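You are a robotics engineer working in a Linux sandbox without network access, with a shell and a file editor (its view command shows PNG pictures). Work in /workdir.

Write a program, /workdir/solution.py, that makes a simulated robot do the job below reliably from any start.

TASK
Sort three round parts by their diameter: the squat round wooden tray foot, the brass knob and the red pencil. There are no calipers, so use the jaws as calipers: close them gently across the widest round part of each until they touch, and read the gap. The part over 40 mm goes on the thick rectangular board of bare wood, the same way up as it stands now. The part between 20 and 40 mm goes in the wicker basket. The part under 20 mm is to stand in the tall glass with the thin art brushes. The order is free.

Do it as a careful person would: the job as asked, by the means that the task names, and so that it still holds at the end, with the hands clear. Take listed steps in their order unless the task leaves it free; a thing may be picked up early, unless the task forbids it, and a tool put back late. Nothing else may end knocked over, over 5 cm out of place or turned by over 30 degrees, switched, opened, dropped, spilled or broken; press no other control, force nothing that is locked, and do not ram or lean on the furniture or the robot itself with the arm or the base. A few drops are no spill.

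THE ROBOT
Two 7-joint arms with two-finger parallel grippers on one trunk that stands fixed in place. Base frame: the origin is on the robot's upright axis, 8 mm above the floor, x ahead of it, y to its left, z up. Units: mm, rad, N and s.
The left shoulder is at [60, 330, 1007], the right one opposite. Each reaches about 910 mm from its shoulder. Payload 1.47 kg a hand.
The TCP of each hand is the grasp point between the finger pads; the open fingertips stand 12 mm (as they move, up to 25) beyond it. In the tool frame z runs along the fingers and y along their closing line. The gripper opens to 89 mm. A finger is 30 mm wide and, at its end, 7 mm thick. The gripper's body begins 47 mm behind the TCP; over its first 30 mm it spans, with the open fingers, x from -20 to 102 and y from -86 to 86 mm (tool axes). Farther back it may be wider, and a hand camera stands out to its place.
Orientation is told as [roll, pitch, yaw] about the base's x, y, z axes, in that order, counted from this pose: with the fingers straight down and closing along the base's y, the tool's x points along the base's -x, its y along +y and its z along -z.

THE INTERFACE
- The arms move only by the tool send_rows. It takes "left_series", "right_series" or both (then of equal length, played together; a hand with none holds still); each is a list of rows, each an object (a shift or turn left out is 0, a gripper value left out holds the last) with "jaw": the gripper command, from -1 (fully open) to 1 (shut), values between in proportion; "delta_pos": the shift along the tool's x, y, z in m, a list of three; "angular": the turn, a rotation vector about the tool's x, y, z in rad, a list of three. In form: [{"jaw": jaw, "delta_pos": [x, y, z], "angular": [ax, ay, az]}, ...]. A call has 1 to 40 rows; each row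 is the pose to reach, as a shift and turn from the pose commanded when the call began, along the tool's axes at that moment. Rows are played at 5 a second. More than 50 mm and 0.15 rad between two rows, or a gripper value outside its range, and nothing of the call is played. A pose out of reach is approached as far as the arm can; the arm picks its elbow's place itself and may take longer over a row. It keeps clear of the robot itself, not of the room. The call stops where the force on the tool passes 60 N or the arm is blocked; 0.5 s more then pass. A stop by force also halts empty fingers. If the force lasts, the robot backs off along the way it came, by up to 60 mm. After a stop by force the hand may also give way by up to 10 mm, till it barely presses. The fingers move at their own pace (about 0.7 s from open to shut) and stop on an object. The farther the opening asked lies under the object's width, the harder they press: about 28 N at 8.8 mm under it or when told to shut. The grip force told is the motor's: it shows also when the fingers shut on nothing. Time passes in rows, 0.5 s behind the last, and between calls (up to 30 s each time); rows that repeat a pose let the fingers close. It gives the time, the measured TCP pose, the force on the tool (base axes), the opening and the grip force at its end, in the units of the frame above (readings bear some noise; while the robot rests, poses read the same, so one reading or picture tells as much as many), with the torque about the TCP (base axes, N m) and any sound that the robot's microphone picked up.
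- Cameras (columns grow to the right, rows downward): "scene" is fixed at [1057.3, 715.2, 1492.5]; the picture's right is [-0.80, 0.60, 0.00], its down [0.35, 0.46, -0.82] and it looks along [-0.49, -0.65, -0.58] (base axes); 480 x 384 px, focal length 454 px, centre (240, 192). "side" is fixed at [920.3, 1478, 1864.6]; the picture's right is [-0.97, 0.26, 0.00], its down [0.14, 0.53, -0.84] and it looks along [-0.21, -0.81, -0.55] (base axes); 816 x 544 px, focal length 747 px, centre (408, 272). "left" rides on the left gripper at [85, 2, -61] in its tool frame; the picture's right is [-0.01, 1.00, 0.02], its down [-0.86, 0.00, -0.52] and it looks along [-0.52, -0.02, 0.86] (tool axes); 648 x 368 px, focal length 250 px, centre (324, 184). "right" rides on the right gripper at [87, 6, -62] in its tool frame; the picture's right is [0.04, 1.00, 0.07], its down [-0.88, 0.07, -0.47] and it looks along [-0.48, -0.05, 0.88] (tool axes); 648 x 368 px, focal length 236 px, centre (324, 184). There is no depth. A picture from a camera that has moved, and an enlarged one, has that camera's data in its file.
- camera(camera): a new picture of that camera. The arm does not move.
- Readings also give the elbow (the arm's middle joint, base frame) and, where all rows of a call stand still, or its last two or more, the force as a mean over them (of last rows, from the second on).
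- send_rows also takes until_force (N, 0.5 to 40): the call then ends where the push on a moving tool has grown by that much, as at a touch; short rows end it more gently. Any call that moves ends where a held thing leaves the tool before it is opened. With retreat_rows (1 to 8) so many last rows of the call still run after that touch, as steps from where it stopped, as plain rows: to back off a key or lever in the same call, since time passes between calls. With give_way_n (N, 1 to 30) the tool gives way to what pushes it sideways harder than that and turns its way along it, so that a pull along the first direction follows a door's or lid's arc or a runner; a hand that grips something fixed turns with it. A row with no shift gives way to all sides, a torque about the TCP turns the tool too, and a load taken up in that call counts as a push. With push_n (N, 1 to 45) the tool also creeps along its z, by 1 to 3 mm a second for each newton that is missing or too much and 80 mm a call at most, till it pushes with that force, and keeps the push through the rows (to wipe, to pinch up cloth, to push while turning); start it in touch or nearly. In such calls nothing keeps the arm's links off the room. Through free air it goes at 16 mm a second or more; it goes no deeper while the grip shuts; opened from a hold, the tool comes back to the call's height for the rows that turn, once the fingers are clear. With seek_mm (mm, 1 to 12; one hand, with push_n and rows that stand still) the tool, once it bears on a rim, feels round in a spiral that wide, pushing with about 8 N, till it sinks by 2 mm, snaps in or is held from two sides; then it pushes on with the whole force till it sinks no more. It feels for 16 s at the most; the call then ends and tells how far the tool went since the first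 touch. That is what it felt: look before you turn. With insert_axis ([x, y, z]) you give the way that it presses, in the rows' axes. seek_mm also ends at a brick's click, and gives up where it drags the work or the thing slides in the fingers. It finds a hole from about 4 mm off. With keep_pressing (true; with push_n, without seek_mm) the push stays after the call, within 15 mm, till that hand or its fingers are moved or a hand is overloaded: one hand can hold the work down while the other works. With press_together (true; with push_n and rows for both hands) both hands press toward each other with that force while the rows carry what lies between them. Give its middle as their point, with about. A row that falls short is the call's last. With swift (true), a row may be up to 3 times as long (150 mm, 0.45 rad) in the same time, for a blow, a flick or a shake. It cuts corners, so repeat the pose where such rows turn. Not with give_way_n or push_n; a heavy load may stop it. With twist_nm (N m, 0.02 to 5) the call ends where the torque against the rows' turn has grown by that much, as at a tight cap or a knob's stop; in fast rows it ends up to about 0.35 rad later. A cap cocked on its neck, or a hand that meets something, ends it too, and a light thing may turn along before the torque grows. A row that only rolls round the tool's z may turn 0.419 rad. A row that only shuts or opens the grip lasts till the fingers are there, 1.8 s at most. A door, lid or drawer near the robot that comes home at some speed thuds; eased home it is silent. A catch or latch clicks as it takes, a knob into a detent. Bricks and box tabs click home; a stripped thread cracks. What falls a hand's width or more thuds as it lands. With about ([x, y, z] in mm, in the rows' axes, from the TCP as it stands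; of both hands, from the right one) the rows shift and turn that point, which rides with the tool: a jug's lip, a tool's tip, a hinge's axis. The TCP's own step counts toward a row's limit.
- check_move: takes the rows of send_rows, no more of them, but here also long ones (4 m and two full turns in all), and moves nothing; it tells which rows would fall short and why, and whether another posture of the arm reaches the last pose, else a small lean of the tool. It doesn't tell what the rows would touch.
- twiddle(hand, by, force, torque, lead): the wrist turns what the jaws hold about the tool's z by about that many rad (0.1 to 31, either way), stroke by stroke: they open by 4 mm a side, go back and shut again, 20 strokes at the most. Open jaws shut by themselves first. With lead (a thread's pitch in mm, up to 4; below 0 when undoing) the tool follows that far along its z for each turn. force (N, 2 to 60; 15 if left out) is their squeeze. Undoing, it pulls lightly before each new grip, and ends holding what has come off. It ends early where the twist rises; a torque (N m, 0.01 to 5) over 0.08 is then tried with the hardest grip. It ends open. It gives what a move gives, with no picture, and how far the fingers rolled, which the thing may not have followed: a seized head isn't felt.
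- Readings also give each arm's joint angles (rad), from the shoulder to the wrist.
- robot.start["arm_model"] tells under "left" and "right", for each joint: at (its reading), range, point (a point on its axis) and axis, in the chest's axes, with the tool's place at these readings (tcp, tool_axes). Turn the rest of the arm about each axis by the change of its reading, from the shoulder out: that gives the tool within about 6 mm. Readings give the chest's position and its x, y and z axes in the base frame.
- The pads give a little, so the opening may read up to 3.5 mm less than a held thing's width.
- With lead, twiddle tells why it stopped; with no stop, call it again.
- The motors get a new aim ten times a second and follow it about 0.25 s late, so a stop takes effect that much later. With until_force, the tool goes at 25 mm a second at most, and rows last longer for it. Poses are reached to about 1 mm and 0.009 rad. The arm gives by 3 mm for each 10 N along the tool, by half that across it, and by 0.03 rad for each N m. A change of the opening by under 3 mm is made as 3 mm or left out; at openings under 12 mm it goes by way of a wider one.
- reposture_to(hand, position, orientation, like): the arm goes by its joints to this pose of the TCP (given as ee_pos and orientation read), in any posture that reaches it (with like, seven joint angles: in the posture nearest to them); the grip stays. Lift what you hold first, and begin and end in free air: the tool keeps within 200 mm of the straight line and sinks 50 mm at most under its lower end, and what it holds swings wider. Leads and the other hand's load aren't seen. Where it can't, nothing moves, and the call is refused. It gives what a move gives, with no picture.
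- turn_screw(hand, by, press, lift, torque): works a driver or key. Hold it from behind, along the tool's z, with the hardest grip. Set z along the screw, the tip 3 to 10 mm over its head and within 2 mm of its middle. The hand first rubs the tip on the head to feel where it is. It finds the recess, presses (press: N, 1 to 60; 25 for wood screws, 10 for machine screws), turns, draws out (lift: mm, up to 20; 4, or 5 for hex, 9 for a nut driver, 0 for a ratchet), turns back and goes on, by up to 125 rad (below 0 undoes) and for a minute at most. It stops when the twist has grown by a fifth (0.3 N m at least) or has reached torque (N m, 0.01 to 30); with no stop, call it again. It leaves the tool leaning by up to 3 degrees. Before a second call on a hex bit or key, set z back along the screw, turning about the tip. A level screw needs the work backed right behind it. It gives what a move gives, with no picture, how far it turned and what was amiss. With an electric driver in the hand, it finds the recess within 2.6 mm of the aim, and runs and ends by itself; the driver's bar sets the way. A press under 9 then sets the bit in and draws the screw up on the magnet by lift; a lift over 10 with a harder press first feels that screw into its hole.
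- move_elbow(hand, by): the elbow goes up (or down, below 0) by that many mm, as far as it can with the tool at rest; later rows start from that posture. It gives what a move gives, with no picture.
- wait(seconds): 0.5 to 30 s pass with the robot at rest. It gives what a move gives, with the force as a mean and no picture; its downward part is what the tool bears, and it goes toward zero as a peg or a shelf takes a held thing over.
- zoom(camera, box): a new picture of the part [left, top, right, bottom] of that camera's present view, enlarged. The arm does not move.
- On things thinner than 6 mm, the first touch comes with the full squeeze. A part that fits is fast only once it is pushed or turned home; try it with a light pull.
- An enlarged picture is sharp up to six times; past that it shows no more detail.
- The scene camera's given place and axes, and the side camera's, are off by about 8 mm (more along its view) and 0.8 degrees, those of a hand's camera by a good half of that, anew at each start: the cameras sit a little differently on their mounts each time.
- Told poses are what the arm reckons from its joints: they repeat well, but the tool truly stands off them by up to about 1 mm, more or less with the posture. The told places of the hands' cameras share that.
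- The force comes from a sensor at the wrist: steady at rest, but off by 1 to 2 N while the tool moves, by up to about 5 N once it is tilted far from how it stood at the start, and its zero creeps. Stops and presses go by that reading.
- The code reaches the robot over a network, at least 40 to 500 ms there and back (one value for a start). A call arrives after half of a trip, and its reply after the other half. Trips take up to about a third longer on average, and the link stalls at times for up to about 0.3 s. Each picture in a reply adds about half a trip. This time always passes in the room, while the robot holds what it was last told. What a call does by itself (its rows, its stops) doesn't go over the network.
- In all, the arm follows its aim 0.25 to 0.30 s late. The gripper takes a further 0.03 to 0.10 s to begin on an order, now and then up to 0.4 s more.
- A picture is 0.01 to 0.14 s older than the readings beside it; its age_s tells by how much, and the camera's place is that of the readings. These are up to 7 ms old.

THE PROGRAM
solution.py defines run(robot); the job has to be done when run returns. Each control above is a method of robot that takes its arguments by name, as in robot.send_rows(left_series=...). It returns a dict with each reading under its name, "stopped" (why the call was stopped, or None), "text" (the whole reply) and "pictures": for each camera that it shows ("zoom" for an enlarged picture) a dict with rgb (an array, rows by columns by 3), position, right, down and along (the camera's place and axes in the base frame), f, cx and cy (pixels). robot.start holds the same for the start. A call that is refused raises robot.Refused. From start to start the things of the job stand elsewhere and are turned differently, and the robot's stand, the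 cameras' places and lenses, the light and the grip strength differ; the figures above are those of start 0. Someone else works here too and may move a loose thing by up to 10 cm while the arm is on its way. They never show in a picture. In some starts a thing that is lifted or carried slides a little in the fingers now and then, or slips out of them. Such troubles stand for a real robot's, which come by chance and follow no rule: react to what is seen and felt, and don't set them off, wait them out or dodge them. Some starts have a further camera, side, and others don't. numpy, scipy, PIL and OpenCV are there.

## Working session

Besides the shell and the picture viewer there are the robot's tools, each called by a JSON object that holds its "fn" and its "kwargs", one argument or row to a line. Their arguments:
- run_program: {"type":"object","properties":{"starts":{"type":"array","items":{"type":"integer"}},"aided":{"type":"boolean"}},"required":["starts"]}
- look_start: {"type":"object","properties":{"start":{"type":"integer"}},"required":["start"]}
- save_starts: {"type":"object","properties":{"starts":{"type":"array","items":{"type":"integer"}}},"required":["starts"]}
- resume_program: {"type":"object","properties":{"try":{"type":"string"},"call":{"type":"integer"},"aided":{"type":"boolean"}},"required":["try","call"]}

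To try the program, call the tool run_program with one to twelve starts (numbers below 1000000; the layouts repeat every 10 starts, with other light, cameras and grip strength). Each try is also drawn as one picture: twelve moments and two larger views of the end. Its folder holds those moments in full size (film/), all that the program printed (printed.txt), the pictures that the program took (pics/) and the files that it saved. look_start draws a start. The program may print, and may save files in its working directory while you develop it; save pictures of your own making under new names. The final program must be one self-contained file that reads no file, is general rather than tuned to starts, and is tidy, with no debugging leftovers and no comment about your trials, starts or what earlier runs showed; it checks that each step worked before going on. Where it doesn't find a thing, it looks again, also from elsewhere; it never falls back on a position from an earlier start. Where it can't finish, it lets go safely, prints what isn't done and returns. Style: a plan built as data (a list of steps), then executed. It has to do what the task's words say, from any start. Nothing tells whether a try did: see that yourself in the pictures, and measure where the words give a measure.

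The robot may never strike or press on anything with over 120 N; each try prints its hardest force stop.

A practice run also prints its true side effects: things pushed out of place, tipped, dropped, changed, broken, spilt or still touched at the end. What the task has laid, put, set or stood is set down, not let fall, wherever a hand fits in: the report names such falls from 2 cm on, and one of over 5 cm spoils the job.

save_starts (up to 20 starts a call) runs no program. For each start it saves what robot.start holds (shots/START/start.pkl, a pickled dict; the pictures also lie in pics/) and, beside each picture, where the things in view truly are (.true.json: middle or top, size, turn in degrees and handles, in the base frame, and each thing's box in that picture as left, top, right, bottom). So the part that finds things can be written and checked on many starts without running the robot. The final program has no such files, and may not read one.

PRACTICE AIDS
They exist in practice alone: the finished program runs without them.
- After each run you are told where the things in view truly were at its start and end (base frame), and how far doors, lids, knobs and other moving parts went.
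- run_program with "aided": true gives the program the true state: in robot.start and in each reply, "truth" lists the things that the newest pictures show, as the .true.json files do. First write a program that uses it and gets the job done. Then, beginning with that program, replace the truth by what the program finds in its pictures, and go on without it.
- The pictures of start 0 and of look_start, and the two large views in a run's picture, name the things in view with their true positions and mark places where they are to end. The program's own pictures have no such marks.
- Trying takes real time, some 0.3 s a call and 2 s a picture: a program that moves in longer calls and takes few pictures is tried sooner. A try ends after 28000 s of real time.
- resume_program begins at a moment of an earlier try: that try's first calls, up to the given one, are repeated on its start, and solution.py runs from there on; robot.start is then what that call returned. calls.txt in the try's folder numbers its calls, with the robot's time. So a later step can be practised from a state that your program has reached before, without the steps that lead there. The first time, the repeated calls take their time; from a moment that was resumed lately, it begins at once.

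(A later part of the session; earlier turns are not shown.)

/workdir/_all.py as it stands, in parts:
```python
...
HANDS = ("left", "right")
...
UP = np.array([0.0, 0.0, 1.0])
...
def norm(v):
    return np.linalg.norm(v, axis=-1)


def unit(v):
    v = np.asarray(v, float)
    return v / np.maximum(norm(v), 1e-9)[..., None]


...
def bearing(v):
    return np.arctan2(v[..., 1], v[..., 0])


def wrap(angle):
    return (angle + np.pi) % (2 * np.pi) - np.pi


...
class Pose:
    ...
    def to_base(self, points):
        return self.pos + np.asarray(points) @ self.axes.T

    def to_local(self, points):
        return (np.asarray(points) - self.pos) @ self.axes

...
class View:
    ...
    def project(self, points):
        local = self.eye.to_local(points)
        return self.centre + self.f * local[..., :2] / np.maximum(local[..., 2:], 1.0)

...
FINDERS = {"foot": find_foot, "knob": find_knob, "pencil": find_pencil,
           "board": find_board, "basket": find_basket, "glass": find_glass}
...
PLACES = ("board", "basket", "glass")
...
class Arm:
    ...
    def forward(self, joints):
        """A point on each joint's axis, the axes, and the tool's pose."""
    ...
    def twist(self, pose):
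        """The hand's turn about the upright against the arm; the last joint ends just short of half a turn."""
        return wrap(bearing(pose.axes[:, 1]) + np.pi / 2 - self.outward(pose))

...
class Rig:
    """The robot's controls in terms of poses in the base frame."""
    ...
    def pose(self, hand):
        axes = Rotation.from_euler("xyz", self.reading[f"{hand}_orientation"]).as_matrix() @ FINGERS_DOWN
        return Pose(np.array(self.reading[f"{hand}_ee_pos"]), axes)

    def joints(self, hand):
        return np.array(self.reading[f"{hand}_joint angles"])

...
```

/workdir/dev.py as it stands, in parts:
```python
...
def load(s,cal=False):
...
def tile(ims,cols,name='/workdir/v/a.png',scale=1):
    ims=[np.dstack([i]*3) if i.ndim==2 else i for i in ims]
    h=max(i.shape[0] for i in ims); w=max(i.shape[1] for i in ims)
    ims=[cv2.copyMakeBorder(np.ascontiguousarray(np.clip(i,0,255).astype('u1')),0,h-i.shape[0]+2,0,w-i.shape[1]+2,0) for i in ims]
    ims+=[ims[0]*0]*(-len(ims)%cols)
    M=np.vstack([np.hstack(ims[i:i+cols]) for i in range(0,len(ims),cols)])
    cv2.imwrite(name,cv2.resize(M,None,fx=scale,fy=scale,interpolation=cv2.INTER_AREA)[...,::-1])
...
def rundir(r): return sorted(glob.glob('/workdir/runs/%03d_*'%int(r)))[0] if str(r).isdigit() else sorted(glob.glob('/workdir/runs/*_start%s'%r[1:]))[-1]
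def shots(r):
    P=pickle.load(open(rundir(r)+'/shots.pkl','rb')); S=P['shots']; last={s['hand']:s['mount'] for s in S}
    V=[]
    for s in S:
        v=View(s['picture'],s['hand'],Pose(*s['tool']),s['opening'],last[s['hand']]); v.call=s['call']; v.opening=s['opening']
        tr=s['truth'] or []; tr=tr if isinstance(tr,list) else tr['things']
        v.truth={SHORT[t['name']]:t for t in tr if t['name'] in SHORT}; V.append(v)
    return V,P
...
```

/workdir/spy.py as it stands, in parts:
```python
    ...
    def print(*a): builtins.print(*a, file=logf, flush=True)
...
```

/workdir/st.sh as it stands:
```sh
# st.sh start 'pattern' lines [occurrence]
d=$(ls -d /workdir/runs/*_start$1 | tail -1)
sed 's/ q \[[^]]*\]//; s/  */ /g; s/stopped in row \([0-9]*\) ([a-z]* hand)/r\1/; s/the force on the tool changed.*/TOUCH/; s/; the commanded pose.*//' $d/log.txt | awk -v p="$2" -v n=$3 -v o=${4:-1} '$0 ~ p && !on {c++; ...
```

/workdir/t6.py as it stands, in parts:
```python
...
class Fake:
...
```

```bash
cd /workdir; sh st.sh 13 'STEP lift foot' 16; sh st.sh 13 'STEP lift pencil' 16; for s in 15 17 18; do sh st.sh $s 'The knob gauges' 4; sh st.sh $s 'The pencil gauges' 4; done; grep -B1 -h gauges runs/008*/log.txt | grep send | sed 's/.* w / w /; s/ q .*//' | tr '\n' ';'
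```

```text
STEP lift foot
 92 send l 2 t168 [585. 189.2 815.9] F [-0.2 0.4 0.4] w 44.8 g 19.1 
 93 send l 4 t170 [584.9 189.3 845.8] F [-0.3 -0.1 0.1] w 44.8 g 19.2 
STEP carry foot
 96 send l 38 t180 [777.6 99.8 859.2] F [-0.5 0.2 0.2] w 0.0 g 16.9 INJECTED slip: the held thing left the tool
Trouble at step 'carry': INJECTED slip: the held thing left the tool
STEP approach knob
 97 check right hand would fall short: row 18, 19, 20, 21, 22, 23, 24, 25, 26, 27, 28, 29, 30, 31, 32, 33, 34, 35, 36, 37 (row 18: the arm would meet the other arm; short by 21.0 mm and 0.01
 98 check right hand would fall short: row 17, 18, 19, 20, 21, 22, 23, 24, 25, 26, 27, 28, 29, 30, 31, 32, 33, 34, 35, 36, 37 (row 17: the arm would meet the other arm; short by 5.0 mm and 0
 99 check right hand would fall short: row 18, 19, 20, 21, 22, 23, 24, 25, 26, 27, 28, 29, 30, 31, 32, 33, 34, 35, 36, 37 (row 18: the arm would meet the other arm; short by 21.0 mm and 0.01
 100 check right hand would fall short: row 17, 18, 19, 20, 21, 22, 23, 24, 25, 26, 27, 28, 29, 30, 31, 32, 33, 34, 35, 36, 37 (row 17: the arm would meet the other arm; short by 5.0 mm and 
 101 check right hand would fall short: row 18, 19, 20, 21, 22, 23, 24, 25, 26, 27, 28, 29, 30, 31, 32, 33, 34, 35, 36, 37 (row 18: the arm would meet the other arm; short by 21.0 mm and 0.0
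 102 check right hand would fall short: row 17, 18, 19, 20, 21, 22, 23, 24, 25, 26, 27, 28, 29, 30, 31, 32, 33, 34, 35, 36, 37 (row 17: the arm would meet the other arm; short by 5.0 mm and 
 103 check right hand would fall short: row 17, 18, 19, 20, 21, 22, 23, 24, 25, 26, 27, 28, 29, 30, 31, 32, 33, 34, 35, 36, 37 (row 17: the arm would meet the other arm; short by 5.0 mm and 
 104 check right hand would fall short: row 18, 19, 20, 21, 22, 23, 24, 25, 26, 27, 28, 29, 30, 31, 32, 33, 34, 35, 36, 37 (row 18: the arm would meet the other arm; short by 21.0 mm and 0.0
 105 check right hand would fall short: row 18, 19, 20, 21, 22, 23, 24, 25, 26, 27, 28, 29, 30, 31, 32, 33, 34, 35, 36, 37 (row 18: the arm would meet the other arm; short by 15.0 mm and 0.0
STEP lift pencil
 215 send l 2 t310 [518.1 388.3 814.1] F [-0.1 0. 0.2] w 7.6 g 21.6 
 216 send l 4 t312 [518.1 388.2 844. ] F [0.1 0.4 0.2] w 7.6 g 22.6 
STEP carry pencil
 219 send l 38 t320 [ 654.6 160.1 1211.6] F [-0.2 -0.5 0.4] w 0.0 g 17.3 INJECTED slip: the held thing left the tool
Trouble at step 'carry': INJECTED slip: the held thing left the tool
Not done: sorting the foot and the knob and the pencil.
The knob gauges 29.3 mm, so it goes to the basket.
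STEP lift knob
 119 send r 2 t224 [533.1 142.6 818.6] F [-0.2 0.1 0.7] w 28.7 g 22.0 
 120 send r 4 t225 [532.6 142.2 848.8] F [-0.3 -0.2 0.9] w 28.7 g 22.7 
The pencil gauges 7.5 mm, so it goes to the glass.
STEP lift pencil
 196 send l 2 t377 [540.7 273.2 818.1] F [-0.3 0.2 -0.7] w 7.5 g 20.5 
 197 send l 4 t378 [540.5 273.1 848. ] F [-0.4 0.2 -0.9] w 7.5 g 19.0 
The knob gauges 31.6 mm, so it goes to the basket.
STEP lift knob
 77 send r 2 t158 [524. 196.8 810.2] F [-0.8 0. 0.2] w 30.8 g 22.7 
 78 send r 4 t159 [524. 196.7 839.7] F [-0.6 0. 0.2] w 30.8 g 22.4 
The pencil gauges 7.6 mm, so it goes to the glass.
STEP lift pencil
 155 send r 2 t330 [648.5 228.5 809.6] F [-0.2 -0.1 0.3] w 7.6 g 19.6 
 156 send r 4 t331 [647.9 228.1 839.5] F [-0.3 0.1 0.4] w 7.6 g 19.5 
The knob gauges 29.6 mm, so it goes to the basket.
STEP lift knob
 116 send r 2 t261 [568.2 181.7 812.6] F [ 0.4 0.1 -0.8] w 29.2 g 26.4 
 117 send r 4 t263 [567.9 181.2 842.6] F [ 0.2 -0.1 -1.2] w 29.2 g 26.4 
The pencil gauges 8.4 mm, so it goes to the glass.
STEP lift pencil
 192 send r 2 t450 [534.9 269.8 810.8] F [ 0.4 0. -1. ] w 8.4 g 4.4 
 193 send r 4 t452 [534.6 269.7 840.4] F [ 0.5 -0.2 -1. ] w 8.4 g 3.3 
 w 45.6 g 3.0; w 7.6 g 1.2; w 31.3 g 1.6; w 7.6 g 3.1; w 45.5 g 2.2; w 29.3 g 2.0; w 7.5 g 20.4; w 45.5 g 1.2; w 30.4 g 2.8; w 7.6 g 2.4; w 45.1 g 1.2; w 31.6 g 9.1; w 7.6 g 19.3; w 45.6 g 1.6; w 29.6 g 3.1; w 8.4 g 4.2;
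```

View /workdir/runs/008_start13/film.png

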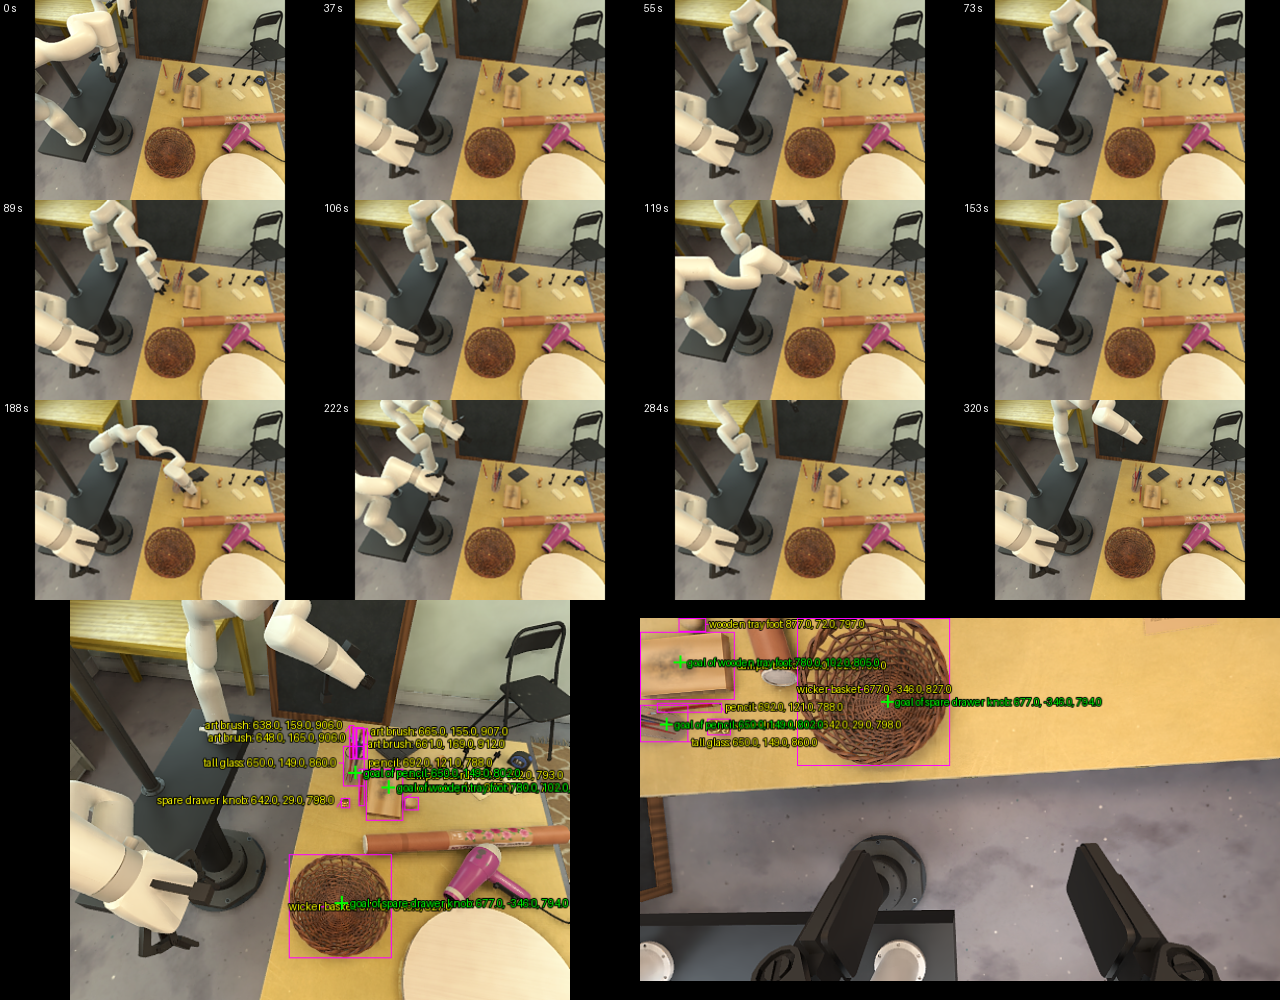

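```bash
cd /workdir; cat > sv.py <<'E'
from dev import *
for r in sys.argv[1:]:
    V,P=shots(r); print('==',r); i0=2; last={}
    for i1,z,th in P['scenes']:
        T={}
        for v in V[max(i0,i1-8):i1]: T.update(v.truth)
        i0=i1; o=[]
        for n in FINDERS:
            t=T.get(n); f=th.get(n)
            if t is None: o.append(n+' unseen'+(' FALSE %s'%f['pos'] if f else '')); continue
            c=np.array(t['centre']); mv=n in last and norm(c-last[n])>3; last[n]=c
            if f is None: o.append('%s MISSED %s tilt %s'%(n,c,t['tilt']))
            elif norm(f['pos'][:2]-c[:2])>5 or (mv and (t['tilt']>3 or n in PLACES)): o.append('%s %s tilt %s err %s r%.0f h%.0f s%.2f'%(n,c,t['tilt'],(f['pos']-c)[:2].round(),f['radius'],f['height'],f['score']))
        if o: print('  ',i1,' | '.join(o))
E
python sv.py s13 s14 s15 s16 s17 s18; grep -h INJECTED runs/008*/log.txt | grep send | cut -c1-60
```

```text
== s13
   28 foot [877.  72. 797.] tilt 180 err [-1. -1.] r21 h29 s0.35 | glass [650. 149. 860.] tilt 0 err [0. 1.] r31 h150 s0.49
== s14
   55 pencil MISSED [489. 368.  10.] tilt 18
== s15
   57 pencil [533. -75. 793.] tilt 9 err [0. 0.] r4 h8 s0.24
== s16
   46 pencil MISSED [454. 127.   1.] tilt 144
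== s17
   67 pencil MISSED [649. -15. 877.] tilt 96
== s18
   65 pencil MISSED [ 843. -516.   -3.] tilt 180
    96 send l 38 t180 [777.6  99.8 859.2] F [-0.5  0.2  0.2]
    219 send l 38 t320 [ 654.6  160.1 1211.6] F [-0.2 -0.5  
    100 send r 26 t208 [693.   55.9 989.6] F [-0.1 -0.2  0.2
    39 send l 14 t75 [660.7  63.5 855.9] F [-0.1  0.  -0.5] 
    123 send r 40 t232 [ 715.2 -129.2  924.5] F [-0.2  0.3  
    200 send l 34 t386 [ 582.   -26.2 1095.3] F [-0.1  0.1 -
    39 send l 23 t80 [823.4  91.  859.7] F [-0.2  0.3  0.4] 
    128 send r 38 t256 [ 642.6 -176.2  848.3] F [-0.4 -0.3  
    146 send l 31 t290 [ 564.1  168.3 1082. ] F [0.3 0.  0.7
    39 send l 11 t81 [759.8 176.9 851.7] F [ 1.3 -0.5  2.6] 
    81 send r 25 t164 [551.9 100.1 960.9] F [-0.4 -0.2  0.2]
    159 send r 21 t335 [587.  178.9 914.8] F [-0.4 -0.3  0.1
    39 send l 20 t90 [698.5 189.4 857.4] F [-0.2 -1.3  0.2] 
    120 send r 25 t271 [688.4 -52.5 957.6] F [ 0.2  0.  -0.8
```

```bash
cd /workdir; ls src; cat > crop.py <<'E'
from dev import *
def crop(v,p,mm=45,out=150):
    c=v.project(np.array(p,float)); s=mm*v.f/v.eye.to_local(p)[2]
    M=np.array([[2*s/out,0,c[0]-s],[0,2*s/out,c[1]-s]])
    return cv2.warpAffine(v.rgb,M,(out,out),flags=cv2.INTER_CUBIC|cv2.WARP_INVERSE_MAP)
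E
python - <<'E'
from crop import *
V,P=shots('s13')
tile([crop(v,(558,94,797)) for v in V[2:10]]+[crop(v,(877,72,797)) for v in V[20:28]]+[cv2.resize(load(s)[1]['zooms']['foot'].rgb[84:284,224:424],(150,150)) for s in range(8)],8)
E
```

```text
a_head.py
b_view.py
c_cal.py
d_find.py
e_scene.py
f_robot.py
g_plan.py
h_job.py
```

View /workdir/v/a.png

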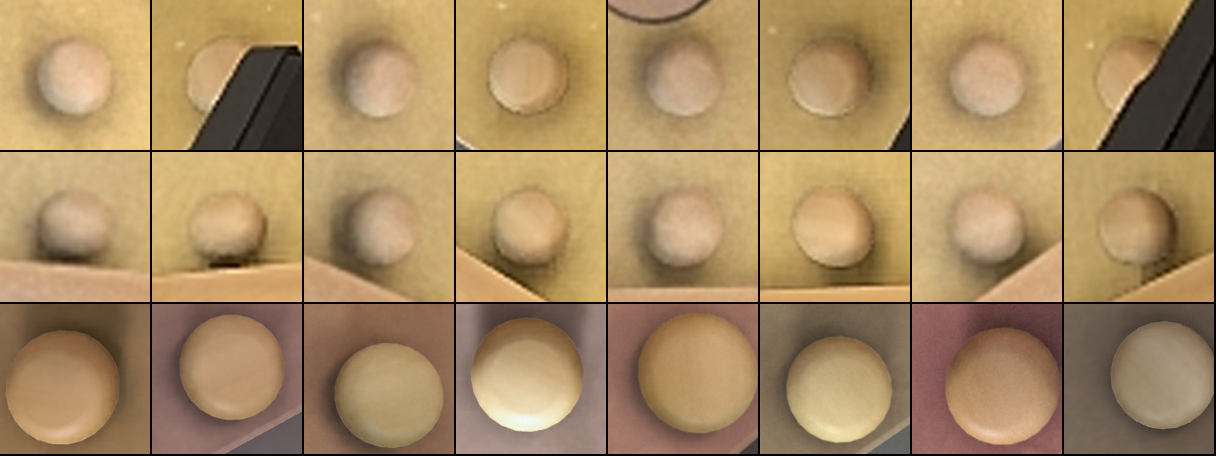

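```bash
cd /workdir; cat > t9.py <<'E'
from dev import *
from t6 import Fake
R={h:[] for h in HANDS}
for s in range(19):
    P=pickle.load(open(rundir('s%d'%s)+'/shots.pkl','rb')); rig=Rig(Fake(P['start'])); last={h:np.zeros(3) for h in HANDS}
    for n,t in P['texts']:
        rd={l.split(': ')[0]:eval(l.split(': ')[1]) for l in t.splitlines() if re.match(r'(left|right)_',l)}
        rig.reading=rd
        for h in HANDS:
            p=rig.pose(h); a=rig.arms[h]
            if p.pos[2]>1020 or norm(p.pos-last[h])<100: continue
            last[h]=p.pos; pts,ax,tool=a.forward(rig.joints(h))
            u=unit(pts[4]-a.shoulder); up=unit(UP-u*u[2]); e=pts[3]-a.shoulder
            sw=np.arctan2(e@np.cross(up,u),e@up)
            fl=p.to_base(-247*UP); off=p.to_local(pts[4]); sh=p.to_local(a.shoulder); el=p.to_local(pts[3])
            R[h].append([np.degrees(sw),norm(e),norm(pts[4]-pts[3]),np.degrees(wrap(bearing(off)-bearing(sh))),off[2],np.degrees(np.arccos(-p.axes[2,2])),*rig.joints(h)[[2,4,5]],wrap(rig.joints(h)[6]+a.twist(p))])
for h in HANDS:
    print(h,len(R[h]),'swivel upper fore offdir offz tilt q3 q5 q6 q7+tw'); print(np.percentile(R[h],[0,5,25,50,75,95,100],axis=0))
print(a.points,a.axes,a.at)
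E
python t9.py
```

```text
left 59 swivel upper fore offdir offz tilt q3 q5 q6 q7+tw
[[-103.51  297.61  351.1   -45.34 -247.5    11.69   -2.28   -2.41   -0.6    -3.11]
 [ -53.11  297.61  351.1   -34.65 -247.43   11.8    -1.74   -1.21   -0.27   -2.77]
 [ -16.66  297.65  351.15  -24.92 -247.11   21.89   -0.8    -0.17    0.43   -1.33]
 [  -3.96  297.68  351.16   -6.24 -246.87   31.97   -0.26    0.17    0.72    0.1 ]
 [  -0.21  297.7   351.21    6.36 -246.66   42.94   -0.06    0.74    0.97    1.73]
 [  35.68  297.71  351.21   51.15 -246.23   50.14    0.35    1.36    1.48    2.85]
 [  69.31  297.71  351.23  123.4  -245.73   64.92    2.      1.79    1.66    3.14]]
right 70 swivel upper fore offdir offz tilt q3 q5 q6 q7+tw
[[ -51.76  297.62  351.11  -47.34 -247.65    0.11   -2.17   -1.5    -0.6    -1.21]
 [ -26.77  297.63  351.12  -21.76 -247.42    0.16   -1.48   -0.67    0.34   -0.42]
 [   1.87  297.64  351.16    1.86 -247.04   11.92   -0.49    0.06    0.69   -0.27]
 [   6.41  297.69  351.18    7.07 -246.81   12.09   -0.26    0.2     0.84   -0.12]
 [  12.02  297.7   351.2    13.97 -246.55   22.12   -0.09    0.42    0.97   -0.03]
 [  23.56  297.71  351.28   26.77 -246.28   50.      0.24    0.94    1.23    0.25]
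 [  61.81  297.71  351.28   54.67 -246.1    55.12    1.99    1.46    1.46    1.01]]
[[  59.93 -329.91 1007.  ]
 [  59.93 -329.91 1007.  ]
 [  27.83 -350.31 1297.5 ]
 [  70.14 -320.11 1304.3 ]
 [ 317.27 -142.46 1479.7 ]
 [ 317.27 -142.46 1479.7 ]
 [ 378.98  -98.28 1382.6 ]] [[ 0.    0.    1.  ]
 [-0.54  0.84  0.  ]
 [-0.11 -0.07  0.99]
 [-0.58  0.81 -0.01]
 [ 0.78  0.56  0.3 ]
 [-0.58  0.81  0.  ]
 [-0.   -0.   -1.  ]] [ 0.57 -0.13  0.05  1.4   0.01  1.87 -2.52]
```

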